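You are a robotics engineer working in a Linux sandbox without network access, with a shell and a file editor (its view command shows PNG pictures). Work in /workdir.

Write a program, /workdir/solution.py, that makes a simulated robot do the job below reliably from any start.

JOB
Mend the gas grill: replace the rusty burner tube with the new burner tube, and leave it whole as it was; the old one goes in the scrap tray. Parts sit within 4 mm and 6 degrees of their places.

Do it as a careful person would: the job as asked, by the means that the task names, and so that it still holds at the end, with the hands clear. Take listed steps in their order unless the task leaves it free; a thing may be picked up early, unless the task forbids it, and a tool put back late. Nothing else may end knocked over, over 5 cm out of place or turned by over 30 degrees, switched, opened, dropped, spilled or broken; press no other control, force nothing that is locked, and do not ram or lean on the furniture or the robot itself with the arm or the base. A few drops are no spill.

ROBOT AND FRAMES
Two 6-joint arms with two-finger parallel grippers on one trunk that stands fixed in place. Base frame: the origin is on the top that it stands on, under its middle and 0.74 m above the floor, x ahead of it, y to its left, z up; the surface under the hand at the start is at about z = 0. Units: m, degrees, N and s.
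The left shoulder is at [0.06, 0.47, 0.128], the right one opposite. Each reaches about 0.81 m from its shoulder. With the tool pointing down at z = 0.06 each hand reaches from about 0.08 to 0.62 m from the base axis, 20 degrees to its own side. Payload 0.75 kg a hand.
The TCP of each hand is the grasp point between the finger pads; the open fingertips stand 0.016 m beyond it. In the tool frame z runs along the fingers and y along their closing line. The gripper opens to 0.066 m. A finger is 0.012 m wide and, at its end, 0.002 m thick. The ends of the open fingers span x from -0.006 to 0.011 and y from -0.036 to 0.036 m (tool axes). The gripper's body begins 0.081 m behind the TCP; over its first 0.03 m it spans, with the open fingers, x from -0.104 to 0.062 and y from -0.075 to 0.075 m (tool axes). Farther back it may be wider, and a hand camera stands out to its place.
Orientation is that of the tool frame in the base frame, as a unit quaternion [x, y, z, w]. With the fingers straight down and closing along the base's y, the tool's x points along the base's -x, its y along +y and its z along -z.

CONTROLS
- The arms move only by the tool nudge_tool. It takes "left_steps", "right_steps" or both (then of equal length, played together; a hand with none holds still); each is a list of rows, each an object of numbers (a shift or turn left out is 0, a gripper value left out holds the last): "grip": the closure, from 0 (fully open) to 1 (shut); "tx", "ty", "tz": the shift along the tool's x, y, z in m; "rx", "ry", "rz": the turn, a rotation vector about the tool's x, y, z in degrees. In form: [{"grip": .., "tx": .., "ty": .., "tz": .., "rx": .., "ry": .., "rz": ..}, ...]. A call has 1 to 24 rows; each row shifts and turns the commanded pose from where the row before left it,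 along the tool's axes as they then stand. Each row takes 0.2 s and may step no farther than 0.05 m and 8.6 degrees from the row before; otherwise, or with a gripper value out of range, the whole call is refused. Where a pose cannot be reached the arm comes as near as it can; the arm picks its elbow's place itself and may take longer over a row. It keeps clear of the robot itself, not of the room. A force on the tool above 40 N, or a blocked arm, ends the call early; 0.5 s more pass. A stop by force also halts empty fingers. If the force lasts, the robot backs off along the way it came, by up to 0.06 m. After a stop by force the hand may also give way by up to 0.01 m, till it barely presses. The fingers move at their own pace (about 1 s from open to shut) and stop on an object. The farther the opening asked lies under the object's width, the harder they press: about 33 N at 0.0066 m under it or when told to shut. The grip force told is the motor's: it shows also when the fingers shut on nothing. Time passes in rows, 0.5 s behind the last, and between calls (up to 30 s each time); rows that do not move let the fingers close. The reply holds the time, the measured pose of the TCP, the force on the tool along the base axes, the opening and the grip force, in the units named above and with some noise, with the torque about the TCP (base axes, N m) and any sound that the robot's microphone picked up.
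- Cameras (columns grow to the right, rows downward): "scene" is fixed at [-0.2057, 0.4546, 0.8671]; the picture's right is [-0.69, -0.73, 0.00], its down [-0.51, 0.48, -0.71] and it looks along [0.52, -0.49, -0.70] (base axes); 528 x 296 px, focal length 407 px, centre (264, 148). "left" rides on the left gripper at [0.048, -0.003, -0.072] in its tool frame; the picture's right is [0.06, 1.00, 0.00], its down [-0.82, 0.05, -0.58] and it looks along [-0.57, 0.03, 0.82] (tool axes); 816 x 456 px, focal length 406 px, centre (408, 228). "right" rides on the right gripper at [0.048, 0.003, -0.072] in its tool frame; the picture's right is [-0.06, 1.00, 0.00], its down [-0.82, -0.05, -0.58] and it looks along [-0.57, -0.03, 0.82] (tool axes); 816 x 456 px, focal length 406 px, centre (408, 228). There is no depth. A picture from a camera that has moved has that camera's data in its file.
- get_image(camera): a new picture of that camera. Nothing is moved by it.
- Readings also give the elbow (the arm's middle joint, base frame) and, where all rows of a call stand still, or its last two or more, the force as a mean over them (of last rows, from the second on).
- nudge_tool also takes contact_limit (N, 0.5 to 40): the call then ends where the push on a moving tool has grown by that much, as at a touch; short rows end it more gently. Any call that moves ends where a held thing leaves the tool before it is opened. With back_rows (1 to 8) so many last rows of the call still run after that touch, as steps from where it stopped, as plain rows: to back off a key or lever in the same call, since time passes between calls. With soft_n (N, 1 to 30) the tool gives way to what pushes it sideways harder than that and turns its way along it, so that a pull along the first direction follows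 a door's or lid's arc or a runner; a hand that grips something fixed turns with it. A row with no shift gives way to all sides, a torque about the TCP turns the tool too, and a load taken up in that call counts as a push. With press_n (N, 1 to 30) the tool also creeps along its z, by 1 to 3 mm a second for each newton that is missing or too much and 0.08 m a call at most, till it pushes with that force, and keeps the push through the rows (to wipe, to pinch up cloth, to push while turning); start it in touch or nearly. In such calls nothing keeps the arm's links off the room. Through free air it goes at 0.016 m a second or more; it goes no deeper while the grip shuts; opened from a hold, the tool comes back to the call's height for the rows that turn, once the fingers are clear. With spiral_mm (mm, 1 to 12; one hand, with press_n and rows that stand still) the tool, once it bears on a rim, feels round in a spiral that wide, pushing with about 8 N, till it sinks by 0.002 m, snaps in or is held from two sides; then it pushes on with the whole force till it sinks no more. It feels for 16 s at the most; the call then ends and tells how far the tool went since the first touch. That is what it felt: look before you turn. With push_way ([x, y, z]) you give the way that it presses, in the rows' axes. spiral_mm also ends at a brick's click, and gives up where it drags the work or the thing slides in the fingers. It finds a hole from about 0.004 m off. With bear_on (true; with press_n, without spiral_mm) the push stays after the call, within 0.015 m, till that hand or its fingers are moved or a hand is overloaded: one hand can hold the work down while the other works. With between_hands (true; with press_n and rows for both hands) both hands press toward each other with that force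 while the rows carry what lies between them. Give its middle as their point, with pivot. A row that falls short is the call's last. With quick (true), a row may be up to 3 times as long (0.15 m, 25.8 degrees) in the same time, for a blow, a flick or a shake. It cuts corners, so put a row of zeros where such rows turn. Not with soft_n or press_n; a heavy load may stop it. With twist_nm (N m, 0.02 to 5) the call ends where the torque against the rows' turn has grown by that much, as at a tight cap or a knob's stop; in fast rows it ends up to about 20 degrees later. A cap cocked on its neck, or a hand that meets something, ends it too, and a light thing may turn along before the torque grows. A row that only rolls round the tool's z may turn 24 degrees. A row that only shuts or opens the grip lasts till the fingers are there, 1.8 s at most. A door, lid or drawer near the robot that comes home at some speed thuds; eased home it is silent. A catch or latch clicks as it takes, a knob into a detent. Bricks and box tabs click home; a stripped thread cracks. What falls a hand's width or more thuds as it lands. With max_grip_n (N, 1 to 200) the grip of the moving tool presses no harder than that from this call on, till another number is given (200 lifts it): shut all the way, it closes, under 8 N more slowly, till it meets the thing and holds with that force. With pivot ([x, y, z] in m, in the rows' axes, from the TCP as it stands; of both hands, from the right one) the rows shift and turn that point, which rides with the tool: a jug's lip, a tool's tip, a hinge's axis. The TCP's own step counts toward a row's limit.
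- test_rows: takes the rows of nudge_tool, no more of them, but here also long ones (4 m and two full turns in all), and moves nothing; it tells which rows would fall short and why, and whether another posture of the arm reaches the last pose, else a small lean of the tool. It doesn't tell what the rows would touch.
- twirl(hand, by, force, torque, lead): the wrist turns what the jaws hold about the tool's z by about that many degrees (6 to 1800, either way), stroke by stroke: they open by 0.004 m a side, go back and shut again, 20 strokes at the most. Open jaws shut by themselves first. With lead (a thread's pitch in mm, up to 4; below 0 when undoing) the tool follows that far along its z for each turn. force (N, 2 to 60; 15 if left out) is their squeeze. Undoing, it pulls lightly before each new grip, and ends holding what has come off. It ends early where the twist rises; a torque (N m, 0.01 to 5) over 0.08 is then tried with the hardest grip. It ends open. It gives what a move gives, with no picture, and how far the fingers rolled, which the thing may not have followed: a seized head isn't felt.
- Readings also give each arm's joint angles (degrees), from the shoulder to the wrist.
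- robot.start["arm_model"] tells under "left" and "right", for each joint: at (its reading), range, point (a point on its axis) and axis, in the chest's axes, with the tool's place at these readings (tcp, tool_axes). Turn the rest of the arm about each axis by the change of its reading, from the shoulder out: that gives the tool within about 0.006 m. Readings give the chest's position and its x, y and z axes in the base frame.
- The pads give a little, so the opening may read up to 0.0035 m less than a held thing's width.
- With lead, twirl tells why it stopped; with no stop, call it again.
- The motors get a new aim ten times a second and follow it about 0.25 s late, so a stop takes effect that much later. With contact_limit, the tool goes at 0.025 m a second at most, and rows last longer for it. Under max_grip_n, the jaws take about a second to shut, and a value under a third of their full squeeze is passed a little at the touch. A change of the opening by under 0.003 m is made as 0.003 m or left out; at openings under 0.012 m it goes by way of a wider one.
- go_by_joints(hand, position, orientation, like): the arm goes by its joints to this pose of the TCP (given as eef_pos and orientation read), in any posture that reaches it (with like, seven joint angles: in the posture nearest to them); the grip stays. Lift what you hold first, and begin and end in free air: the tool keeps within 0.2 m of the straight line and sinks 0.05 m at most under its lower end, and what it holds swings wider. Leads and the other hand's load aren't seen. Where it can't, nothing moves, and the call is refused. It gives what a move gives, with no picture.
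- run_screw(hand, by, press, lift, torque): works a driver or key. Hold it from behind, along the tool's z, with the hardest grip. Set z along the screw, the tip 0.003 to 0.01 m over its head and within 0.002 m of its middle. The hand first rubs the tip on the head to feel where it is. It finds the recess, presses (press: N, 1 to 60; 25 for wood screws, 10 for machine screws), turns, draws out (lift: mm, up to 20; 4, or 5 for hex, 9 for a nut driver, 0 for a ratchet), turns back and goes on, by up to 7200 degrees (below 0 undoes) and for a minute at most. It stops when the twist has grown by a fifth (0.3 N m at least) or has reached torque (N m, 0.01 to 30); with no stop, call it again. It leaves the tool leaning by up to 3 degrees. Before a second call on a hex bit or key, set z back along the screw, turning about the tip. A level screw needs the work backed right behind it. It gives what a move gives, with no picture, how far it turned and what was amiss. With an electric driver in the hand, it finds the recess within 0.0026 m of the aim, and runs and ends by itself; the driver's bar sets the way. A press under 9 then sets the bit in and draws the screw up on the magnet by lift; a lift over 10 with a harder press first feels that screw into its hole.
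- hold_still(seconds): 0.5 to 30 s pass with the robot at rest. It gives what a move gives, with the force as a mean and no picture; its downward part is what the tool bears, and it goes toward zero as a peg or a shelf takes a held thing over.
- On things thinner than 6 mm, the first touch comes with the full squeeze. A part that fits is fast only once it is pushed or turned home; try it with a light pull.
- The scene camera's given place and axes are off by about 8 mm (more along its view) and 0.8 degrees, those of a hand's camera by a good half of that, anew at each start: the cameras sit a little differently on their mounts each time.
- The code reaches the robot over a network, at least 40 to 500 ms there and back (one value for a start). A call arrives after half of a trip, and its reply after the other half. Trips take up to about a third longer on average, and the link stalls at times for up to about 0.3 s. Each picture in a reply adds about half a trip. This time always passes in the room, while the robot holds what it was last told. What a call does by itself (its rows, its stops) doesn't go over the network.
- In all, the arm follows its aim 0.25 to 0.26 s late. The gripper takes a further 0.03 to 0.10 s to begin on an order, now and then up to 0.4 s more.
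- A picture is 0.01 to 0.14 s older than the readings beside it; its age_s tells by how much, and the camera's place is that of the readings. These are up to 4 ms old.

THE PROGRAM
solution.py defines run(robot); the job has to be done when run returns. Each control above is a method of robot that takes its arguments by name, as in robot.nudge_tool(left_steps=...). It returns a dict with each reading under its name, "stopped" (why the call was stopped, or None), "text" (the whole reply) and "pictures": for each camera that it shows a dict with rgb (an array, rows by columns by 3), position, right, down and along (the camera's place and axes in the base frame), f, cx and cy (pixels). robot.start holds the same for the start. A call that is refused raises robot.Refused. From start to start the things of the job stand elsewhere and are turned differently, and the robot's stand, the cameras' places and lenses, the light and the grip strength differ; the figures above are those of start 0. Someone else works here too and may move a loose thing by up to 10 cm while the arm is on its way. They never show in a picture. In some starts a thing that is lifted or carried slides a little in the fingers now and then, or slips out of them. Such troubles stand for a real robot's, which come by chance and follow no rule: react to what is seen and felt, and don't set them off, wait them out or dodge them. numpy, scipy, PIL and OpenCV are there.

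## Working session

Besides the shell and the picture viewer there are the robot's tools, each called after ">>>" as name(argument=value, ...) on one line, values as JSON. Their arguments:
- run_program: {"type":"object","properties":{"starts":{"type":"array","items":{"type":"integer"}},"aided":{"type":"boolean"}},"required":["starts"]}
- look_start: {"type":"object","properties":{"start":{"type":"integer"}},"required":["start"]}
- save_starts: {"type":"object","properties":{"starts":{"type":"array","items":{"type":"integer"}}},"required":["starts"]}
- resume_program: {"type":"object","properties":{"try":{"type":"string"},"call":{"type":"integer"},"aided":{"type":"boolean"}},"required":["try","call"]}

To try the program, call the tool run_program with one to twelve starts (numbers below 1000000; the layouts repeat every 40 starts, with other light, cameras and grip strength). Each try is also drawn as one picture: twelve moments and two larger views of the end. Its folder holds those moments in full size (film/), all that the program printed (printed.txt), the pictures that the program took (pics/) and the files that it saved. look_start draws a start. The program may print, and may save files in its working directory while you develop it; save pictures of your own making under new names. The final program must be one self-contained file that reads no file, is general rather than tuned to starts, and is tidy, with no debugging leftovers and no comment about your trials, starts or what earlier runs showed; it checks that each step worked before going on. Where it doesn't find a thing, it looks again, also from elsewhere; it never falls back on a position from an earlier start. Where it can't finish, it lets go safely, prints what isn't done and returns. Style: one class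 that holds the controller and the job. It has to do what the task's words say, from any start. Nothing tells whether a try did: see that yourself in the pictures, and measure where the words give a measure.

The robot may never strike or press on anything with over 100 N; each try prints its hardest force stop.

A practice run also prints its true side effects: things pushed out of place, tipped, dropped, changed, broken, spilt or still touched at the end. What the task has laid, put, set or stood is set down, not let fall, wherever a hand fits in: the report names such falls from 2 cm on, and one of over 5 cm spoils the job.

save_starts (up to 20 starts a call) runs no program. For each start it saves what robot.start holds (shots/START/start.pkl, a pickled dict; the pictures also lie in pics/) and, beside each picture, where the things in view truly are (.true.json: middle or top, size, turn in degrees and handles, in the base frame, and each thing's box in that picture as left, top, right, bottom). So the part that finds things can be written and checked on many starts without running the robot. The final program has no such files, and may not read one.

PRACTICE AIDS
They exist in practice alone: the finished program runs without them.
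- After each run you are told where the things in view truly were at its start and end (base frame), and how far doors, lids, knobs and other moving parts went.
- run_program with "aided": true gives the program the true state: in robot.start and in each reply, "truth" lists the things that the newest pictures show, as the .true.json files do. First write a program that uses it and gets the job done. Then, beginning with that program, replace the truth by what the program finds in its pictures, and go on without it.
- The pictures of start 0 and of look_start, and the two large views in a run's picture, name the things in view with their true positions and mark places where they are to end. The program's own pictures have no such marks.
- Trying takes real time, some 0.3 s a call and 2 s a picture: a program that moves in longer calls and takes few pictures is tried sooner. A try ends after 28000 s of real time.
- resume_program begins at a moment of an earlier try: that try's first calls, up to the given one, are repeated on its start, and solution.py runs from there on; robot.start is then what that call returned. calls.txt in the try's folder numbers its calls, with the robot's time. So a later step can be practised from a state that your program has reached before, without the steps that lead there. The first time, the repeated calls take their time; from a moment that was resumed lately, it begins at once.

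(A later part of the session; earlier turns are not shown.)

```bash
cd /workdir && cat src/30_control.py src/35_find.py
```

```text
# ---------------------------------------------------------------- the controller and the job

MIRROR = {"left": np.ones(6), "right": np.array([-1, 1, 1, -1, 1, -1])}
USUAL_PLAY = np.array([0.18, 0.8, 0.38, 0.13, 0.14, 0.12])
ROW_KEYS = ("tx", "ty", "tz", "rx", "ry", "rz")


class Lost(Exception):
    """The part is no longer in the fingers."""


class GrillRepair:
    """Drives both arms through the repair, guided by the cameras."""

    def __init__(self, robot):
        self.robot = robot
        self.reply = robot.start
        self.fresh = True
        self.arm = {}
        for hand in HANDS:
            eye = inv(read_pose(robot.start, hand)) @ make_view(robot.start["pictures"][hand]).pose
            self.arm[hand] = SimpleNamespace(
                stated_eye=eye, eye=eye, offset=np.zeros(6), lead=np.zeros(6), play=USUAL_PLAY.copy(),
                doubt=np.array([np.diag([p, 0.3 * p]) ** 2 for p in USUAL_PLAY]))
        self.grill = None
        self.bare = np.zeros(MAP_SHAPE, bool)
        self.tray = make_tray()
        self.parts = [make_grate(), make_shield(), make_tube("rusty tube"), make_tube("new tube")]
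        self.grate, self.shield, self.old, self.new = self.parts

    # ------------------------------------------------------------ moving

    def joints(self, hand):
        return np.array(self.reply[hand + "_joint angles"])[[0, 1, 3, 4, 5, 6]] * MIRROR[hand]

    def tool(self, hand):
        """Where the TCP truly is."""
        return forward(hand, inverse(hand, read_pose(self.reply, hand)) + self.arm[hand].offset)

    def opening(self, hand):
        return self.reply[hand + "_opening"]

    def take_in(self, reply):
        """Keep a reply; what a joint has moved by is no longer lead of its command."""
        before = {hand: self.joints(hand) for hand in HANDS}
        self.reply, self.fresh = reply, True
        for hand in HANDS:
            self.arm[hand].lead -= self.joints(hand) - before[hand]

    def refresh(self):
        if not self.fresh:
            self.take_in(self.robot.hold_still(seconds=0.5))

    def follow(self, hand, poses, touching=False):
        """Lead the TCP through true poses; return whether the move ran to its end.

        Friction makes each joint trail its command by its play, so the command leads by as
        much. Lead and play are estimated from the free moves.
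        """
        self.refresh()
        arm, start = self.arm[hand], self.joints(hand)
        aims, side, mark = [start + arm.lead], np.zeros(6), start
        for q in inverse(hand, np.array(poses)) - arm.offset:
            moves = np.abs(q - mark) > 0.07
            side, mark = np.where(moves, np.sign(q - mark), side), np.where(moves, q, mark)
            aims.append(q + np.where(side, side * arm.play, 0.7 * np.clip(arm.lead, -arm.play, arm.play)))
        commanded = list(forward(hand, np.array(aims + aims[-1:])))
        rows = []
        for a, b in zip(commanded, commanded[1:]):
            v = to_vector(inv(a) @ b)
            parts = 1 + int(max(norm(v[:3]) / 0.045, norm(v[3:]) / 0.14))
            steps = [from_vector(v * k / parts) for k in range(parts + 1)]
            for c, d in zip(steps, steps[1:]):
                v = to_vector(inv(c) @ d)
                rows.append(dict(zip(ROW_KEYS, np.r_[v[:3], np.degrees(v[3:])].tolist())))
        arm.lead = aims[-1] - start
        for batch in np.array_split(rows, 1 + (len(rows) - 1) // 24):
            self.take_in(self.robot.nudge_tool(**{hand + "_steps": list(batch)}))
            if self.reply["stopped"] or "short" in self.reply["text"]:
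                arm.lead[:] = 0
                arm.doubt[:, 0, 0] = 1
                return False
        if not touching:
            self.learn_play(arm, side, self.joints(hand) - start)
        return True

    @staticmethod
    def learn_play(arm, side, travelled):
        """A Kalman step for each joint: one that has been moving leads by just its play."""
        for j, doubt in enumerate(arm.doubt):
            doubt += np.diag([0.03 ** 2 + (0.02 * np.abs(travelled).max()) ** 2, 0.01 ** 2])
            if side[j] * travelled[j] > 0.15 or side[j] * arm.lead[j] > arm.play[j]:
                slope = np.array([1, -side[j]])
                gain = doubt @ slope / (slope @ doubt @ slope + 0.15 ** 2)
                change = gain * (arm.lead[j] - side[j] * arm.play[j])
                arm.lead[j] -= change[0]
                arm.play[j] = np.clip(arm.play[j] - change[1], 0.4 * USUAL_PLAY[j], 1.6 * USUAL_PLAY[j])
                doubt -= np.outer(gain, slope @ doubt)

    def glide(self, hand, goal, step=0.004, touching=False):
        """Go to goal in a straight line."""
        self.refresh()
        start = self.tool(hand)
        v = to_vector(inv(start) @ goal)
        count = 2 + int(max(norm(v[:3]) / step, np.degrees(norm(v[3:])) / 3))
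        return self.follow(hand, [start @ from_vector(v * k / count) for k in range(1, count + 1)],
                           touching)

    def settle(self, hand, goal, level=0.0007, height=0.0015):
        """Glide to goal and correct until the TCP is within the given distances of it."""
        for _ in range(6):
            if not self.glide(hand, goal):
                return False
            miss = self.tool(hand)[:3, 3] - goal[:3, 3]
            if norm(miss[:2]) < level and abs(miss[2]) < height and gap(self.tool(hand), goal)[1] < 0.5:
                break
        return True

    def swing(self, hand, goal):
        self.refresh()
        return self.follow(hand, arc(hand, self.tool(hand), goal))

    def set_opening(self, hand, opening):
        row = {"grip": float(np.clip(1 - opening / FULL_OPENING, 0, 1))}
        self.take_in(self.robot.nudge_tool(**{hand + "_steps": [row]}))

    def fold(self, hand, bearing=0.0, pitch=0.0):
        """Draw the arm in, high over the table; bearing counts toward the other arm."""
        goal = (flat(*SHOULDER[hand][:2], -bearing * np.sign(SHOULDER[hand][1]))
                @ shift(0.22, 0, 0.29) @ pointing_down(0, pitch))
        distance, angle = gap(self.tool(hand), goal)
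        if distance > 0.03 or angle > 8:
            self.swing(hand, goal)

    def make_room(self, hand):
        self.fold(HANDS[1 - HANDS.index(hand)])

    # ------------------------------------------------------------ looking

    def look(self, camera):
        """A new picture, with the camera's true pose and with the fingers marked as hidden."""
        view = make_view(self.robot.get_image(camera=camera)["pictures"][camera])
        view.camera, self.fresh = camera, False
        if camera in HANDS:
            view.joints = inverse(camera, view.pose @ inv(self.arm[camera].stated_eye))
            self.place_view(view)
            for side in (-1, 1):
                hide(view, apply(view.tool, finger_hull(self.opening(camera), side)))
        return view

    def place_view(self, view):
        view.tool = forward(view.camera, view.joints + self.arm[view.camera].offset)
        view.pose = view.tool @ self.arm[view.camera].eye

    def viewpoint(self, hand, target, height, around=0.0, pitch=0.0):
        """A TCP pose at the given height whose camera has the target before it."""
        ahead = (height + 0.072 - target[2]) * np.tan(np.radians(27 + pitch)) - 0.048
        bearing, radius = polar(hand, target)
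        place = flat(*target[:2], bearing + around) @ shift(-min(ahead, radius - 0.2), 0, height)
        for _ in range(3):
            x, y = target[:2] - place[:2, 3]
            facing = np.degrees(np.arctan2(y, x)) if ahead < radius - 0.2 else bearing + around
            place = within_reach(hand, shift(*place[:3, 3]) @ pointing_down(facing, pitch))
        return place

    # ------------------------------------------------------------ calibrating

    def find_own_fingers(self, hand):
        """Learn from the outline of its fingers how a camera sits on the hand."""
        arm = self.arm[hand]
        for bearing, pitch in ((0, -12), (25, -12), (-20, -12), (50, -12), (0, 5)):
            self.fold(hand, bearing, pitch)
            view = self.look(hand)
            view.hidden[:] = 0
            result = best_fit(view, finger_edges(self.opening(hand)), view.tool, view.pose,
                              (0.004, 0.004, 0.005, 0.4, 0.4, 0.4), (30, 15, 8, 4, 3), 12)
            if result.share > 0.7:
                arm.eye = inv(result.pose) @ view.pose
                return
        raise RuntimeError(f"the {hand} camera does not make out its own fingers")

    def spy_grill(self):
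        """A rough place of the grill from the scene camera, or None."""
        view = self.look("scene")
        poses = scan(view, WHOLE_GRILL[::3], np.eye(4), np.array([0.35, 0.0]), 0.4,
                     np.arange(-180, 0, 3), 4, cell=0.004, slack=0)
        result = max((fit(view, WHOLE_GRILL, p, p, (0.01, 0.01, 0.008, 0.8, 0.8, 3), (3, 2, 2))
                      for p in poses), key=lambda r: r.merit)
        return result.pose if result.share > 0.3 else None

    @staticmethod
    def sight_grill(view, near, known):
        """The whole grill in a hand's picture; the camera's pose may be degrees off."""
        poses = [near] if known else []
        poses += scan(view, WHOLE_GRILL[::3], np.eye(4), near[:2, 3], 0.2, np.arange(-180, 0, 3), 3,
                      cell=0.004)
        results = []
        for pose in poses:
            rough = best_fit(view, rim_edges(), pose, pose @ shift(z=RIM[2]),
                             (0.015, 0.015, 0.015, 4, 4, 3), (40, 25, 15, 8), 3)
            results.append(best_fit(view, WHOLE_GRILL, rough.pose, rough.pose @ shift(z=RIM[2]),
                                    (0.003, 0.003, 0.003, 1, 1, 0.7), (8, 5, 3, 3), 4))
        result = max(results, key=lambda r: r.merit)
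        return result.pose if result.share > 0.6 and result.hits > 200 else None

    def solve_calibration(self, sightings, eyes):
        """Fit joint offsets, camera mounts and the grill's place; return each sighting's miss."""
        scale = np.r_[[0.001] * 3, np.radians([0.25] * 3)]
        mount = np.r_[[0.0007] * 3, np.radians([0.25] * 3)]

        def misses(v):
            grill = flat(*v[24:])
            return np.array([
                to_vector(inv(grill @ inv(seen)) @ forward(hand, q + v[12 * i:12 * i + 6])
                          @ eyes[hand] @ from_vector(v[12 * i + 6:12 * i + 12] * mount)) / scale
                for hand, q, seen in sightings for i in [HANDS.index(hand)]])

        prior = np.tile([1 / 3] * 6 + [1] * 6, 2)
        v = least_squares(lambda v: np.r_[misses(v).ravel(), v[:24] * prior],
                          np.r_[np.zeros(24), self.grill[:2, 3], yaw_of(self.grill)]).x
        for hand, values in zip(HANDS, v[:24].reshape(2, 12)):
            self.arm[hand].offset = values[:6]
            self.arm[hand].eye = eyes[hand] @ from_vector(values[6:] * mount)
        self.grill = flat(*v[24:])
        return norm(misses(v), axis=1)

    def calibrate(self):
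        """Look at the grill from several sides with each hand, to learn the joints' errors."""
        for hand in HANDS:
            self.find_own_fingers(hand)
        eyes = {hand: self.arm[hand].eye for hand in HANDS}
        self.grill = self.spy_grill()
        views, sightings = [], []
        for hand in HANDS:
            self.make_room(hand)
            for height, around, pitch in ((0.30, 0, 5), (0.24, 60, 0), (0.25, -60, 0), (0.22, 0, 22)):
                target = self.grill[:3, 3] + (0, 0, RIM[2])
                self.swing(hand, self.viewpoint(hand, target, height, around, pitch))
                view = self.look(hand)
                pose = self.sight_grill(view, self.grill, bool(sightings))
                if pose is not None:
                    views.append(view)
                    sightings.append((hand, view.joints, inv(view.pose) @ pose))
                    if len(sightings) == 1:
                        self.grill = flat(*pose[:2, 3], yaw_of(pose))
                    self.solve_calibration(sightings, eyes)
        for view in views:
            self.place_view(view)
        return views

    # ------------------------------------------------------------ finding things

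    def survey(self, views):
        """Find the rusty side of the grill, the tray, the new tube and the bare table."""
        rust = [sum(rustiness(view, self.grill @ turn("z", yaw) @ self.old.seat).sum() for view in views)
                for yaw in (0, 180)]
        if max(rust) < 2 * min(rust) + 20:
            raise RuntimeError("no burner tube stands out as the rusty one")
        self.grill = self.grill @ turn("z", 180 * np.argmax(rust))
        for part in (self.grate, self.shield, self.old):
            part.pose, part.seen = self.grill @ part.seat, True
        around = []
        for hand in reversed(HANDS):
            self.make_room(hand)
            for bearing in (65, 25, -15):
                self.fold(hand, bearing, 6)
                around.append(self.look(hand))
        self.bare = bare_table(views + around)
        for thing in (self.tray, self.new):
            for view in around:
                if self.recognise(view, thing, apply(view.tool, np.array([[-0.13, 0, 0.29]]))[0], 0.3):
                    break
            else:
                self.search(thing)
        known = footprints([(pose, np.add(size, 0.03)) for pose, size in self.boxes()[len(ROBOT_BOXES):]])
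        self.bare |= known > 0

    def looks_right(self, view, thing, result):
        """Whether a fit is good, and shows that very thing rather than its like."""
        if result.share < 0.55 or result.hits < 35:
            return False
        if thing is self.tray:
            return share_of(yellowness(view, result.pose)) > 0.5
        if over(self.grill @ shift(x=-HALF_PITCH), (0.01, 0.12), result.pose):
            return False
        if thing is self.old or thing is self.new:
            return (share_of(rustiness(view, result.pose)) > 0.4) == (thing is self.old)
        return True

    def recognise(self, view, thing, centre, half):
        """Find a thing in a view, up to half from centre; keep its pose and tell if it was there."""
        yaws = np.arange(0, 360 / len(thing.turns), 2.5)
        poses = [] if thing.pose is None else [thing.pose]
        poses += scan(view, thing.edges[::1 + len(thing.edges) // 150], np.eye(4), centre, half, yaws, 4)
        if thing.pose is not None and over(self.grill, RIM, thing.pose):
            poses += [thing.pose @ turn("z", 180)] * (len(thing.turns) == 1)
        results = [track(view, thing, pose, pose, (0.003, 0.003, 0.003, 1.5, 2, 1.5)) for pose in poses]
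        results = [result for result in results if self.looks_right(view, thing, result)]
        thing.seen = bool(results)
        if results:
            pose = max(results, key=lambda result: result.merit).pose
            thing.pose = pose if thing.pose is None else alike(thing, pose, thing.pose)
        return thing.seen

    def search(self, thing):
        """Look for a thing where it was last, round about there, and then all over the table."""
        places = [(x, y, 0) for y, x in product((-0.15, -0.4, 0.15, 0.4), (0.4, 0.2))]
        if thing.pose is not None:
            x, y = thing.pose[:2, 3]
            places = [(x, y, 0), (x, y, 55), (x, y, -55)] + places
        for x, y, around in places:
            hand = "left" if y > 0 else "right"
            target = np.array([x, y, 0.1 * over(self.grill, RIM, shift(x, y))])
            self.make_room(hand)
            self.swing(hand, self.viewpoint(hand, target, 0.24, around))
            view = self.look(hand)
            if self.recognise(view, thing, target, 0.2):
                return view
        raise RuntimeError(f"the {thing.name} is nowhere to be seen")

    def grill_in(self, view):
        """The grill just as this view shows it, or None where it is not in its known place."""
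        rim = self.grill @ shift(z=RIM[2])
        result = best_fit(view, OTHER_HALF, self.grill, rim, (0.002, 0.002, 0.002, 0.4, 0.4, 0.5),
                          reaches_for(view, view.tool, 0.004), 5)
        return result.pose if result.share > 0.55 and result.hits > 15 else None

    def see_in_hand(self, hand, part):
        """Measure how the part lies in the fingers; return the view, with the part as hidden."""
        view = self.look(hand)
        for slide in (0.0015, 0.006):
            result = track(view, part, view.tool @ part.held, view.tool @ shift(z=0.007),
                           (slide, 0.001, slide, 2, 1000 * slide, 1))
            if result.share > 0.65:
                break
        if abs(self.opening(hand) - part.width) > 0.004 or result.share < 0.5:
            raise Lost
        part.pose, part.held = result.pose, inv(view.tool) @ result.pose
        for solid in part.solids:
            hide(view, apply(part.pose, solid))
        return view
```

```bash
cd /workdir && cat src/40_choose.py src/45_job.py dev/devtail.py dev/b.sh
```

```text
    # ------------------------------------------------------------ choosing a way

    def boxes(self, *leave_out):
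        """What stands on the table, each thing as poses and sizes of boxes."""
        things = [part for part in self.parts + [self.tray]
                  if part.pose is not None and not any(part is other for other in leave_out)]
        return (ROBOT_BOXES + [(self.grill, size) for size in GRILL_BOXES]
                + [(thing.pose, thing.size) for thing in things])

    def surroundings(self, part, pose):
        """The crowding map for a hand that works on the part at pose; None within the grill."""
        if over(self.grill, RIM, pose):
            return None
        in_tray = over(self.tray.pose, self.tray.size, pose)
        return crowding_map(self.boxes(part, self.tray if in_tray else None), self.bare)

    def goals(self, part, place, hand, costs):
        """Poses that put the part in its place, and their costs."""
        if place == SEAT:
            return self.grill @ part.seat @ turn("z", part.turns), np.zeros(len(part.turns))
        if place == TRAY:
            ways = np.array(list(product((-0.02, 0, 0.02), (-6, 0, 6), (0, 180))))
            return (self.tray.pose @ shift(ways[:, 0], 0, 0.004) @ turn("z", ways[:, 1] + ways[:, 2]),
                    (ways[:, 0] / 0.02) ** 2 + (ways[:, 1] / 8) ** 2)
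        poses, crowded = table_spots(part, [hand], costs, 400)
        return poses, crowded + np.maximum(0.4 - poses[:, 1, 3] * np.sign(SHOULDER[hand][1]), 0) * 4

    def plan(self, part, place):
        """The next move of the part: straight to its place, or to where it can be taken anew."""
        costs = crowding_map(self.boxes(part), self.bare)
        around = self.surroundings(part, part.pose)
        takes, sets, ways = {}, {}, []
        for hand in HANDS:
            takes[hand] = effort(hand, part, part.pose[None], around)[0] + part.awkward
            poses, extra = self.goals(part, place, hand, costs)
            there = costs if place == TABLE else self.surroundings(part, poses[0])
            sets[hand] = effort(hand, part, poses, there) + extra[:, None]
            ways.append(cheapest(hand, part, poses, takes[hand] + sets[hand], costs, place))
        if min(way.cost for way in ways) > HANDOVER_COST + 1:
            for first, second in product(HANDS, HANDS):
                onward = sets[second].min(0) + part.awkward
                if takes[first].min() + onward.min() + HANDOVER_COST < min(way.cost for way in ways):
                    poses, extra = table_spots(part, (first, second), costs)
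                    extra += (effort(second, part, poses, costs) + onward).min(1) + HANDOVER_COST
                    total = takes[first] + effort(first, part, poses, costs) + extra[:, None]
                    ways.append(cheapest(first, part, poses, total, costs, TABLE))
        return min(ways, key=lambda way: way.cost)

    # ------------------------------------------------------------ taking and setting down

    def shaft(self, hand, part, pose, grasp, start, end):
        """TCP poses that move the part from start to end above pose; None is the carrying height."""
        top = max(CARRY_HEIGHT - pose[2, 3], STRAIGHT_RISE + 0.01)
        start, end = (top if rise is None else rise for rise in (start, end))
        steps = np.sin(np.linspace(0, np.pi / 2, 4 + int(abs(end - start) / 0.007))[1:]) ** 2
        return lifted(hand, part, pose, best_lean(hand, part, pose, grasp),
                      start + steps * (end - start)) @ grasp

    def above(self, hand, part, pose, grasp):
        return self.shaft(hand, part, pose, grasp, None, None)[-1]

    def let_go(self, hand, part):
        """Open the fingers and draw them up and clear."""
        self.set_opening(hand, part.spread)
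        part.held = None
        self.follow(hand, self.shaft(hand, part, part.pose, inv(part.pose) @ self.tool(hand), 0, None))
        self.set_opening(hand, FULL_OPENING)

    def pick(self, hand, part, grasp):
        """Grip the part and lift it; return False if it is not found lying as was thought."""
        planned = part.pose
        self.make_room(hand)
        self.swing(hand, self.above(hand, part, part.pose, grasp))
        if not self.recognise(self.look(hand), part, part.pose[:3, 3], 0.12):
            return False
        if np.any(np.greater(gap(planned, part.pose), (0.02, 10))):
            return False
        if over(self.grill, RIM, part.pose) and part is self.old:
            pass
        self.set_opening(hand, part.spread)
        planned = part.pose
        self.follow(hand, self.shaft(hand, part, planned, grasp, None, STRAIGHT_RISE))
        view = self.look(hand)
        result = track(view, part, planned, planned, (0.002, 0.002, 0.002, 0.7, 1, 0.7))
        if not self.looks_right(view, part, result) or gap(planned, result.pose)[0] > 0.012:
            self.follow(hand, self.shaft(hand, part, planned, grasp, STRAIGHT_RISE, None))
            self.set_opening(hand, FULL_OPENING)
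            return False
        part.pose = lying = result.pose
        self.settle(hand, raised(lying, STRAIGHT_RISE - 0.005) @ grasp, 0.0015, 0.004)
        self.settle(hand, lying @ grasp, 0.001, 0.0012)
        part.held = inv(self.tool(hand)) @ lying
        self.set_opening(hand, 0)
        self.see_in_hand(hand, part)
        self.carry(hand, part, self.shaft(hand, part, part.pose, inv(part.held), 0, None))
        view = self.see_in_hand(hand, part)
        self.note_seat(part, lying, view)
        return True

    def note_seat(self, part, lying, view):
        """Keep just where a part lay in the grill, as the arm that will bring it back sees it."""
        if over(self.grill, RIM, lying) and part.untouched:
            grill = self.grill_in(view)
            part.seat = inv(self.grill if grill is None else grill) @ lying
            if part is self.old:
                self.new.seat = part.seat
        part.untouched = False

    def carry(self, hand, part, poses, touching=False):
        self.follow(hand, poses, touching)
        if abs(self.opening(hand) - part.width) > 0.004:
            raise Lost

    def set_down(self, hand, part, goal):
        """Lower the part onto the table or into the tray."""
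        self.carry(hand, part, self.shaft(hand, part, goal, inv(part.held), None, 0.015))
        self.see_in_hand(hand, part)
        self.glide(hand, raised(goal, -0.005) @ inv(part.held), 0.003, touching=True)
        part.pose = self.tool(hand) @ part.held

    def fit_in(self, hand, part, goal):
        """Lower the part into its seat, feeling round for it; return whether it sits."""
        self.settle(hand, self.above(hand, part, goal, inv(part.held)), 0.001, 0.003)
        self.carry(hand, part, self.shaft(hand, part, goal, inv(part.held), None, STRAIGHT_RISE))
        for x, y in ((0, 0), (0, 0.002), (0, -0.002), (0.002, 0), (-0.002, 0)):
            self.see_in_hand(hand, part)
            aim = goal @ shift(x, y)
            self.settle(hand, raised(aim, part.entry) @ inv(part.held), 0.0007, 0.002)
            self.glide(hand, raised(aim, -0.004) @ inv(part.held), 0.002, touching=True)
            self.see_in_hand(hand, part)
            if sits(part, part.pose, goal):
                return True
            self.carry(hand, part, [raised(goal, -0.005) @ shift(0.003 * np.cos(a), 0.003 * np.sin(a))
                                    @ inv(part.held) for a in np.linspace(0, 4 * np.pi, 19)]
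                       + [raised(goal, -0.005) @ inv(part.held)] * 2, touching=True)
            self.see_in_hand(hand, part)
            if sits(part, part.pose, goal):
                return True
            self.glide(hand, raised(self.tool(hand), STRAIGHT_RISE))
        return False

    def put(self, hand, part, way):
        """Carry the held part to the way's goal, set it there and look how it lies."""
        self.carry(hand, part, arc(hand, self.tool(hand), self.above(hand, part, way.goal, inv(part.held))))
        view = self.see_in_hand(hand, part)
        if way.place == SEAT:
            grill = self.grill_in(view)
            self.fit_in(hand, part, (self.grill if grill is None else grill) @ inv(self.grill) @ way.goal)
        else:
            self.set_down(hand, part, way.goal)
        self.let_go(hand, part)
        view = self.look(hand)
        self.recognise(view, part, part.pose[:3, 3], 0.12)
        return view

    # ------------------------------------------------------------ the job

    def lies_at(self, part, place, view):
        if place == SEAT:
            grill = None if view is None else self.grill_in(view)
            return sits(part, part.pose, (self.grill if grill is None else grill) @ part.seat, 0.0035)
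        if place == TRAY:
            return all(over(self.tray.pose, self.tray.size, shift(*corner))
                       for corner in apply(part.pose, part.corners)) and part.pose[2, 3] < 0.012
        return part.pose[2, 3] < 0.02 and not over(self.grill, RIM, part.pose)

    def bring(self, part, place):
        """Move a part until it is seen to lie in its place."""
        view = None
        for _ in range(10):
            if not part.seen:
                view = self.search(part)
            if self.lies_at(part, place, view):
                return
            way = self.plan(part, place)
            if way.cost > IMPOSSIBLE:
                raise RuntimeError(f"the {part.name} cannot be brought to the {place}")
            try:
                view = self.put(way.hand, part, way) if self.pick(way.hand, part, way.grasp) else None
            except Lost:
                part.pose, part.seen = self.tool(way.hand) @ part.held, False
                self.let_go(way.hand, part)
        raise RuntimeError(f"the {part.name} does not get to the {place}")

    def mend(self):
        for hand in HANDS:
            self.fold(hand)
        self.survey(self.calibrate())
        self.bring(self.grate, TABLE)
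        self.bring(self.shield, TABLE)
        self.bring(self.old, TRAY if self.plan(self.old, TRAY).cost < 6 else TABLE)
        self.bring(self.new, SEAT)
        self.bring(self.old, TRAY)
        self.bring(self.shield, SEAT)
        self.bring(self.grate, SEAT)
        for hand in HANDS:
            self.fold(hand)

import pickle as _pk, time as _tm, traceback as _tb, sys as _sys
np.set_printoptions(suppress=True,linewidth=220,precision=1)
LOG=[]; STATE={}
_fit=fit
def fit(view,model,pose,frame,sigma,reaches,start=np.zeros(6)):
    r=_fit(view,model,pose,frame,sigma,reaches,start)
    if hasattr(view,'rec'):
        k=len(model); old=view.rec['fits'].get(k)
        if old is None or r.merit>old['merit']: view.rec['fits'][k]=dict(model=model.astype(np.float32),pose=r.pose,merit=r.merit,share=r.share,hits=r.hits)
    return r
class Spy:
    def __init__(s,robot): s.r=robot; s.start=robot.start; s.Refused=robot.Refused; s.n=0; s.truth=None; s.t=0
    def __getattr__(s,name):
        def call(**kw):
            s.n+=1; r=getattr(s.r,name)(**kw)
            if name=='get_image': s.truth=r.get('truth')
            else:
                s.t=r.get('t')
                x=[l for l in r['text'].split('\n') if not l.startswith(('t:','left_','right_','chest','left joints','right joints'))]
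                if x or r['stopped']: print('   !',s.n,name,r['stopped'],x)
            return r
        return call
def dif(A,B):
    v=to_vector(inv(A)@B); return np.r_[v[:3]*1e3,np.degrees(v[3:])]
def xyz(T): return '(%.3f %.3f %.3f yaw %.0f tilt %.1f)'%(*T[:3,3],yaw_of(T),tilt_of(T))
def gname(g):
    return '(%+.0f p%.0f r%.0f y%.0f)'%(np.degrees(np.arctan2(-g[1,0],-g[0,0])),np.degrees(np.arcsin(-g[2,0])),np.degrees(np.arcsin(g[2,1])),1e3*(g@shift(z=0.007))[1,3])
NAMES={'grate':'grill grate','heat shield':'heat shield','rusty tube':'rusty burner tube','new tube':'burner tube','scrap tray':'scrap tray'}
class Dev(GrillRepair):
    def say(s,*a): print(f'[{s.robot.n} v{len(LOG)-1}]',*a)
    def true(s,p):
        ts=[t for t in s.robot.truth or [] if t['name']==NAMES[p.name] and 'centre' in t]
        if not ts or p.pose is None: return ''
        c=(p.pose@[0,0,p.size[2]/2,1])[:3]; t=min(ts,key=lambda t:norm(c-t['centre']))
        return 'TRUE err %s yaw %.0f tilt %s'%((c-t['centre'])*1e3,(yaw_of(p.pose)-t['yaw']+90)%180-90,t.get('tilt'))
    def fits(s): return ' '.join('%.2f/%.0f'%(f['share'],f['hits']) for f in LOG[-1]['fits'].values())
    def look(self,camera,*a,**k):
        v=super().look(camera,*a,**k)
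        v.rec=dict(n=self.robot.n,cam=camera,pose=v.pose,tool=getattr(v,'tool',None),joints=getattr(v,'joints',None),f=v.f,centre=v.centre,fits={},truth=self.robot.truth,op=self.opening(camera) if camera in HANDS else 0,t=self.robot.t)
        LOG.append(v.rec); return v
    def place_view(s,v):
        super().place_view(v)
        if hasattr(v,'rec'): v.rec.update(pose=v.pose,tool=v.tool)
    def solve_calibration(s,*a):
        s.miss=super().solve_calibration(*a); return s.miss
    def survey(s,v):
        s.say('calibrated',s.miss,xyz(s.grill))
        super().survey(v); STATE.update(bare=s.bare,grill=s.grill,tray=s.tray.pose,new=s.new.pose,arm=s.arm)
    def plan(s,p,pl,*a,**k):
        w=super().plan(p,pl,*a,**k); s.say('PLAN',p.name,pl,'->',w.place,w.hand,'%.1f'%w.cost,gname(w.grasp),xyz(w.goal)); return w
    def recognise(s,v,p,*a,**k):
        old=p.pose; r=super().recognise(v,p,*a,**k)
        s.say('recognise',p.name,r,' '.join('%.2f/%.0f'%(f['share'],f['hits']) for f in v.rec['fits'].values()),xyz(p.pose) if r else '',dif(old,p.pose) if r and old is not None else '',s.true(p) if r else ''); return r
    def see_in_hand(s,h,p,*a,**k):
        old=p.held
        try: v=super().see_in_hand(h,p,*a,**k)
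        except Lost: s.say('LOST',p.name,s.fits(),s.opening(h)); raise
        s.say(' in hand',s.fits(),'op %.4f'%s.opening(h),'slide',dif(old,p.held),'at',dif(s.grill@p.seat,alike(p,p.pose,s.grill@p.seat)) if over(s.grill,RIM,p.pose) else xyz(p.pose),'F',np.array(s.reply[h+'_ft_force']),s.true(p)); return v
    def grill_in(s,v,*a,**k):
        g=super().grill_in(v,*a,**k); s.say(' grill',s.fits(),None if g is None else dif(s.grill@shift(0.084,0,0.12),g@shift(0.084,0,0.12))); return g
    def lies_at(s,p,pl,*a,**k):
        r=super().lies_at(p,pl,*a,**k); s.say('lies_at',p.name,pl,r); return r
    def fit_in(s,*a,**k):
        r=super().fit_in(*a,**k); s.say('fit_in',r); return r
    def settle(s,h,g,*a,**k):
        n=s.robot.n; r=super().settle(h,g,*a,**k); s.say('  settle',s.robot.n-n,(s.tool(h)[:3,3]-g[:3,3])*1e3,'%.2f'%gap(s.tool(h),g)[1]); return r
def run(robot):
    x=Dev(Spy(robot)); t0=_tm.time()
    try: x.mend(); print('DONE')
    except Exception: _tb.print_exc(file=_sys.stdout)
    print('calls',x.robot.n,'views',len(LOG),'t',x.robot.t,'real %.0f'%(_tm.time()-t0),'cpu %.0f'%_tm.process_time())
    _pk.dump(LOG,open('log.pkl','wb')); _pk.dump(STATE,open('state.pkl','wb'))
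cd /workdir && cat src/*.py dev/devtail.py > solution.py && python -c "import solution" && echo built
```

```bash
cd /workdir && cat dev/p1.py dev/p2.py dev/nv.py dev/sv.py dev/p3.py; cat dev/tab.txt | head -50
```

```text
from nv import *
def setup(s):
    tr=truth(s); x=GrillRepair.__new__(GrillRepair); x.grill=thing(tr,'gas grill')
    x.grate,x.shield,x.old,x.new=x.parts=[make_grate(),make_shield(),make_tube('old'),make_tube('new')]
    for p in x.parts: p.pose=x.grill@p.seat
    x.new.pose=thing(tr,'burner tube',lambda t:t['centre'][2]<0.03)
    x.tray=make_tray(); x.tray.pose=thing(tr,'scrap tray'); x.leaf=thing(tr,'leaflet')
    if x.leaf is None: x.leaf=flat(0.9,-0.6,-90)
    x.bare=footprints([(x.leaf,(0.21,0.097,0.26))])==0
    X,Y=np.meshgrid(np.arange(321)*0.005-0.5,np.arange(321)*0.005-0.8); x.bare&=(np.abs(Y)<0.62)&(X>-0.07)
    return x
def gname(g):
    z=g[:3,2]; return '(%+.0f p%.0f r%.0f y%.0f)'%(np.degrees(np.arctan2(-g[1,0],-g[0,0])),np.degrees(np.arcsin(-g[2,0])),np.degrees(np.arcsin(g[2,1])),1e3*(g@shift(z=0.007))[1,3])
def leafdist(x,P):
    L=apply(inv(x.leaf),P.reshape(-1,3)); sg=np.sign((inv(x.leaf)@[0,0,0,1])[1]); y=L[:,1]*sg
    front=(y-0.097+L[:,2]*0.193/0.265)*0.81
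    return np.max([front,np.abs(L[:,0])-0.21,L[:,2]-0.265,-y-0.097],0).min()
def boxdist(T,size,P):
    L=apply(inv(T),P.reshape(-1,3)); return np.max([np.abs(L[:,0])-size[0],np.abs(L[:,1])-size[1],L[:,2]-size[2]],0).min()
if __name__=='__main__':
  for s in map(int,sys.argv[1:]) if sys.argv[1:] else range(40):
    x=setup(s); out=[]; t0=time.time()
    for p,pl in ((x.grate,TABLE),(x.shield,TABLE),(x.old,TRAY),(x.new,SEAT),(x.shield,SEAT),(x.grate,SEAT)):
        for k in range(3):
            w=x.plan(p,pl); h=w.hand; ls=[]; tops=[]; ds=[]
            for T in (p.pose,w.goal):
                lean=LEANS[lift_costs(h,p,T,w.grasp[None]).argmin()]; tops.append(lifted(h,p,T,lean)@w.grasp); ls.append(lean)
                ds+=[norm(wrist_of(h,T@w.grasp)),norm(wrist_of(h,tops[-1]))]
            path=np.concatenate([arc(h,*tops),[p.pose@w.grasp,w.goal@w.grasp]]); pts=np.concatenate([apply(path,gripper_points(p.spread)),apply(path@inv(w.grasp),p.outline)],1)
            dl=leafdist(x,pts); dm=boxdist(*ROBOT_BOXES[0],pts); dg=min(boxdist(x.grill,b,pts[:-2]) for b in GRILL_BOXES)
            flag=w.cost>3.5 or dl<0.03 or dm<0.02 or dg<0.01
            out.append(f"{p.name[:3]}>{w.place[:2]}:{h[0]}{w.cost:.1f}"+(f"{gname(w.grasp)}{ls} d{[round(1e3*d) for d in ds]} leaf{dl*1e3:.0f} mast{dm*1e3:.0f} gr{dg*1e3:.0f}" if flag and '-v' or len(sys.argv)>1 else ''))
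            p.pose=w.goal
            if w.place==pl: break
    print(s,'%.0fs'%(time.time()-t0),' '.join(o.split('(')[0] for o in out)); 
    for o in out:
        if '(' in o: print('       ',o)
    sys.stdout.flush()
from p1 import *
def px(P): return np.round(np.stack([(0.7-P[...,1])*380,(0.8-P[...,0])*380],-1)).astype(np.int32)
def rect(im,T,size,col,th=1): cv2.polylines(im,[cv2.convexHull(px(apply(T,box_corners(size))))],True,col,th)
ims=[]
for s in map(int,sys.argv[1:]):
    x=setup(s); im=np.full((350,532,3),255,np.uint8); cv2.putText(im,str(s),(5,20),0,0.7,(0,0,0),2)
    for T,size in x.boxes(): rect(im,T,size,(0,0,0))
    rect(im,x.leaf,(0.21,0.097,0.1),(150,150,150)); txt=[]
    for (p,pl),col in zip(((x.grate,TABLE),(x.shield,TABLE),(x.old,TRAY),(x.new,SEAT)),((0,160,0),(0,160,160),(220,80,0),(0,0,255))):
        for k in range(3):
            w=x.plan(p,pl); rect(im,w.goal,p.size,col,2); txt.append(f"{w.hand[0]}{w.cost:.1f}{gname(w.grasp)}")
            if p in(x.old,x.new):
                for T in (p.pose,w.goal):
                    if not over(x.grill,RIM,T): cv2.polylines(im,[cv2.convexHull(px(apply(T@w.grasp,gripper_points(p.spread))))],True,col,1)
            p.pose=w.goal
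            if w.place==pl: break
    print(s,txt); ims.append(im)
mont(ims,3)
import pickle,glob,json,time,sys
exec(compile(''.join(open(_f).read() for _f in sorted(glob.glob('/workdir/src/*.py'))),'src','exec'))
np.set_printoptions(suppress=True,linewidth=200,precision=2)
def load(run): return pickle.load(open(glob.glob(f'/workdir/runs/{run}*')[0]+'/log.pkl','rb'))
def shot(s): return pickle.load(open(f'/workdir/shots/{s}/start.pkl','rb'))
def truth(s):
    th={}
    for c in ['scene','left','right']:
        for t in json.load(open(f'/workdir/shots/{s}/pics/000_{c}.true.json'))['things']:
            if 'centre' in t: th[(t['name'],tuple(t['centre']))]=t
    return list(th.values())
def thing(tr,name,f=lambda t:True):
    t=[t for t in tr if t['name']==name and 'centre' in t and f(t)]
    if not t: return None
    t=t[0]; T=flat(*t['centre'][:2],t['yaw'],t['centre'][2]-t['size'][2]/2)
    return T@shift(y=0.018) if name=='gas grill' else T
def draw(view,items,k=1,gam=1,flip=True,mask=False):
    im=(255*(view.rgb/255.)**gam).astype(np.uint8)
    if mask: im=im.copy(); im[view.hidden>0,2]=160
    im=cv2.resize(im,None,fx=k,fy=k,interpolation=cv2.INTER_CUBIC if k>=1 else cv2.INTER_AREA).copy()
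    for S,T,col in items:
        P,n,ok=outline_in(view,S,T)
        for p in pixels(view,P)[ok]:
            if np.abs(p).max()<3000: cv2.circle(im,(int(round((p[0]+.5)*k-.5)),int(round((p[1]+.5)*k-.5))),1,col,-1)
    return np.ascontiguousarray(im[::-1,::-1]) if flip and view.rgb.shape[1]>600 else im
def mont(ims,cols,out='/workdir/dev/a.png'):
    h=max(i.shape[0] for i in ims);w=max(i.shape[1] for i in ims); M=np.zeros((h*((len(ims)+cols-1)//cols),w*cols,3),np.uint8)
    for k,i in enumerate(ims): M[(k//cols)*h:(k//cols)*h+i.shape[0],(k%cols)*w:(k%cols)*w+i.shape[1]]=i
    cv2.imwrite(out,M[...,::-1])
def dif(A,B):
    v=to_vector(inv(A)@B); return np.r_[v[:3]*1e3,np.degrees(v[3:])]
def views(run):
    d=glob.glob(f'/workdir/runs/{run}*')[0]; L=pickle.load(open(d+'/log.pkl','rb'))
    P=sorted((p for p in glob.glob(d+'/pics/*.png') if not p.split('/')[-1].startswith('000_')),key=lambda p:int(p.split('/')[-1].split('_')[0]))
    if len(P)!=len(L): print('pictures',len(P),'log',len(L)); P=P[-len(L):] if len(P)>len(L) else P
    return [SimpleNamespace(**r,path=p) for r,p in zip(L,P)]
def full(v):
    v.rgb=np.ascontiguousarray(cv2.imread(v.path)[...,::-1]); v.slopes=gradients(v.rgb,0.6); v.hidden=np.zeros(v.rgb.shape[:2],np.uint8)
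    if v.cam in HANDS:
        for side in(-1,1): hide(v,apply(v.tool,finger_hull(v.op,side)))
    return v
# usage: sv.py cols scale [m] [n] run:idx[,idx] ...
from nv import *
cols=int(sys.argv[1]); k=float(sys.argv[2]); ims=[]; cs=[(0,255,0),(255,0,255),(0,255,255),(255,128,0)]
for a in sys.argv[3:]:
    if ':' not in a: continue
    run,idx=a.split(':'); V=views(run)
    for i in map(int,idx.split(',')):
        v=full(V[i]); im=draw(v,[] if 'n' in sys.argv else [(f['model'],f['pose'],cs[j%4]) for j,f in enumerate(v.fits.values())],k,0.85,mask='m' in sys.argv)
        cv2.putText(im,f"{i} n{v.n} "+' '.join('%.2f'%f['share'] for f in v.fits.values()),(3,14),0,0.45,(255,255,0),1); ims.append(im)
mont(ims,cols)
from nv import *
import re
D=[]
for h,y,z,yaw,pitch,t in pickle.load(open('../runs/015_start3/probe.pkl','rb')):
    m=re.search(r'\(row (\d+): (.*?); short by ([\d.]+) m and ([\d.]+)',t)
    if not m: print(h,y,z,yaw,pitch,t[:80]); continue
    k=int(m[1]); x=0.30-0.015*(k-3)+float(m[3])
    T=shift(x,y,z)@pointing_down(yaw,pitch); w=(T@[0,0,-0.2,1])[:3]
    print(h,y,z,yaw,pitch,'row',k,m[2][-14:],m[3],m[4],'x %.3f'%x,'wrist',w*1e3,'r %.0f'%(1e3*norm(w[:2])))
    if 'body' in m[2] and k>3: D.append((h,T))
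pickle.dump(D,open('bodyb.pkl','wb'))
0 cam [-0.2057  0.4546  0.8671] [ 0.5162 -0.4878 -0.7039] 406.6 (296, 528, 3) L [0.3289, 0.128, 0.2796] R [0.3969, -0.4711, 0.2747] [0.0002, -0.0001, 0.1278]
     burner tube [0.338, -0.185, 0.013] [0.028, 0.218, 0.026] 87.0
     burner tube [0.405, 0.155, 0.058] [0.028, 0.218, 0.026] -136.0
     gas grill [0.329, 0.112, 0.064] [0.412, 0.276, 0.128] -136.0
     grill grate [0.282, 0.04, 0.116] [0.16, 0.228, 0.018] -136.0
     grill grate [0.402, 0.158, 0.116] [0.16, 0.228, 0.018] -136.0
     heat shield [0.282, 0.04, 0.088] [0.056, 0.226, 0.026] -136.0
     heat shield [0.402, 0.158, 0.088] [0.056, 0.226, 0.026] -136.0
     leaflet [0.585, -0.489, 0.133] [0.42, 0.193, 0.265] -82.0
     rusty burner tube [0.285, 0.038, 0.058] [0.028, 0.218, 0.026] -136.0
     scrap tray [0.267, -0.344, 0.014] [0.12, 0.28, 0.028] -98.0
1 cam [-0.5108 -0.5564  1.1066] [ 0.5713  0.3929 -0.7206] 406.6 (296, 528, 3) L [0.3041, 0.2868, 0.3382] R [0.2833, -0.0568, 0.2794] [0.0, 0.0, 0.128]
     burner tube [0.193, -0.117, 0.013] [0.028, 0.218, 0.026] -96.0
     burner tube [0.238, 0.27, 0.058] [0.028, 0.218, 0.026] -82.0
     gas grill [0.228, 0.184, 0.064] [0.412, 0.276, 0.128] -82.0
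     grill grate [0.234, 0.269, 0.116] [0.16, 0.228, 0.018] -82.0
     grill grate [0.258, 0.103, 0.116] [0.16, 0.228, 0.018] -82.0
     heat shield [0.234, 0.269, 0.088] [0.056, 0.226, 0.026] -82.0
     heat shield [0.258, 0.103, 0.088] [0.056, 0.226, 0.026] -82.0
     rusty burner tube [0.262, 0.104, 0.058] [0.028, 0.218, 0.026] -82.0
     scrap tray [0.3, -0.285, 0.014] [0.12, 0.28, 0.028] -90.0
2 cam [-0.0162  0.4945  0.9114] [ 0.3943 -0.4965 -0.7733] 377.3 (296, 528, 3) L [0.3268, 0.2609, 0.281] R [0.2734, -0.0926, 0.2799] [0.0002, 0.0001, 0.1282]
     burner tube [0.305, -0.112, 0.013] [0.028, 0.218, 0.026] -76.0
     burner tube [0.371, 0.267, 0.058] [0.028, 0.218, 0.026] -85.0
     gas grill [0.356, 0.182, 0.064] [0.412, 0.276, 0.128] -85.0
     grill grate [0.367, 0.267, 0.116] [0.16, 0.228, 0.018] -85.0
     grill grate [0.38, 0.1, 0.116] [0.16, 0.228, 0.018] -85.0
     heat shield [0.367, 0.267, 0.088] [0.056, 0.226, 0.026] -85.0
     heat shield [0.38, 0.1, 0.088] [0.056, 0.226, 0.026] -85.0
     rusty burner tube [0.384, 0.1, 0.058] [0.028, 0.218, 0.026] -85.0
     scrap tray [0.35, -0.285, 0.014] [0.12, 0.28, 0.028] -90.0
3 cam [-0.0702 -0.6871  0.9611] [ 0.3716  0.4946 -0.7856] 386.2 (296, 528, 3) L [0.2773, 0.0774, 0.2795] R [0.3195, -0.1498, 0.2804] [-0.0002, 0.0002, 0.128]
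     burner tube [0.248, 0.151, 0.058] [0.028, 0.218, 0.026] -89.0
     burner tube [0.505, -0.117, 0.013] [0.028, 0.218, 0.026] 39.0
     gas grill [0.227, 0.067, 0.064] [0.412, 0.276, 0.128] -89.0
     grill grate [0.244, 0.151, 0.116] [0.16, 0.228, 0.018] -89.0
     grill grate [0.247, -0.017, 0.116] [0.16, 0.228, 0.018] -89.0
     heat shield [0.244, 0.151, 0.088] [0.056, 0.226, 0.026] -89.0
     heat shield [0.247, -0.017, 0.088] [0.056, 0.226, 0.026] -89.0
     rusty burner tube [0.251, -0.017, 0.058] [0.028, 0.218, 0.026] -89.0
     scrap tray [0.351, -0.357, 0.014] [0.12, 0.28, 0.028] 99.0
4 cam [-0.1435 -0.2808  1.4081] [ 0.3954  0.082  -0.9149] 406.6 (296, 528, 3) L [0.278, 0.0752, 0.2797] R [0.2554, -0.1332, 0.307] [-0.0, -0.0001, 0.1278]
     burner tube [0.37, 0.141, 0.058] [0.028, 0.218, 0.026] -67.0
     burner tube [0.409, -0.239, 0.013] [0.028, 0.218, 0.026] 80.0
     gas grill [0.382, 0.055, 0.064] [0.412, 0.276, 0.128] -67.0
     grill grate [0.366, 0.139, 0.116] [0.16, 0.228, 0.018] -67.0
     grill grate [0.432, -0.015, 0.116] [0.16, 0.228, 0.018] -67.0
     heat shield [0.366, 0.139, 0.088] [0.056, 0.226, 0.026] -67.0
     heat shield [0.432, -0.015, 0.088] [0.056, 0.226, 0.026] -67.0
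     rusty burner tube [0.436, -0.014, 0.058] [0.028, 0.218, 0.026] -67.0
```

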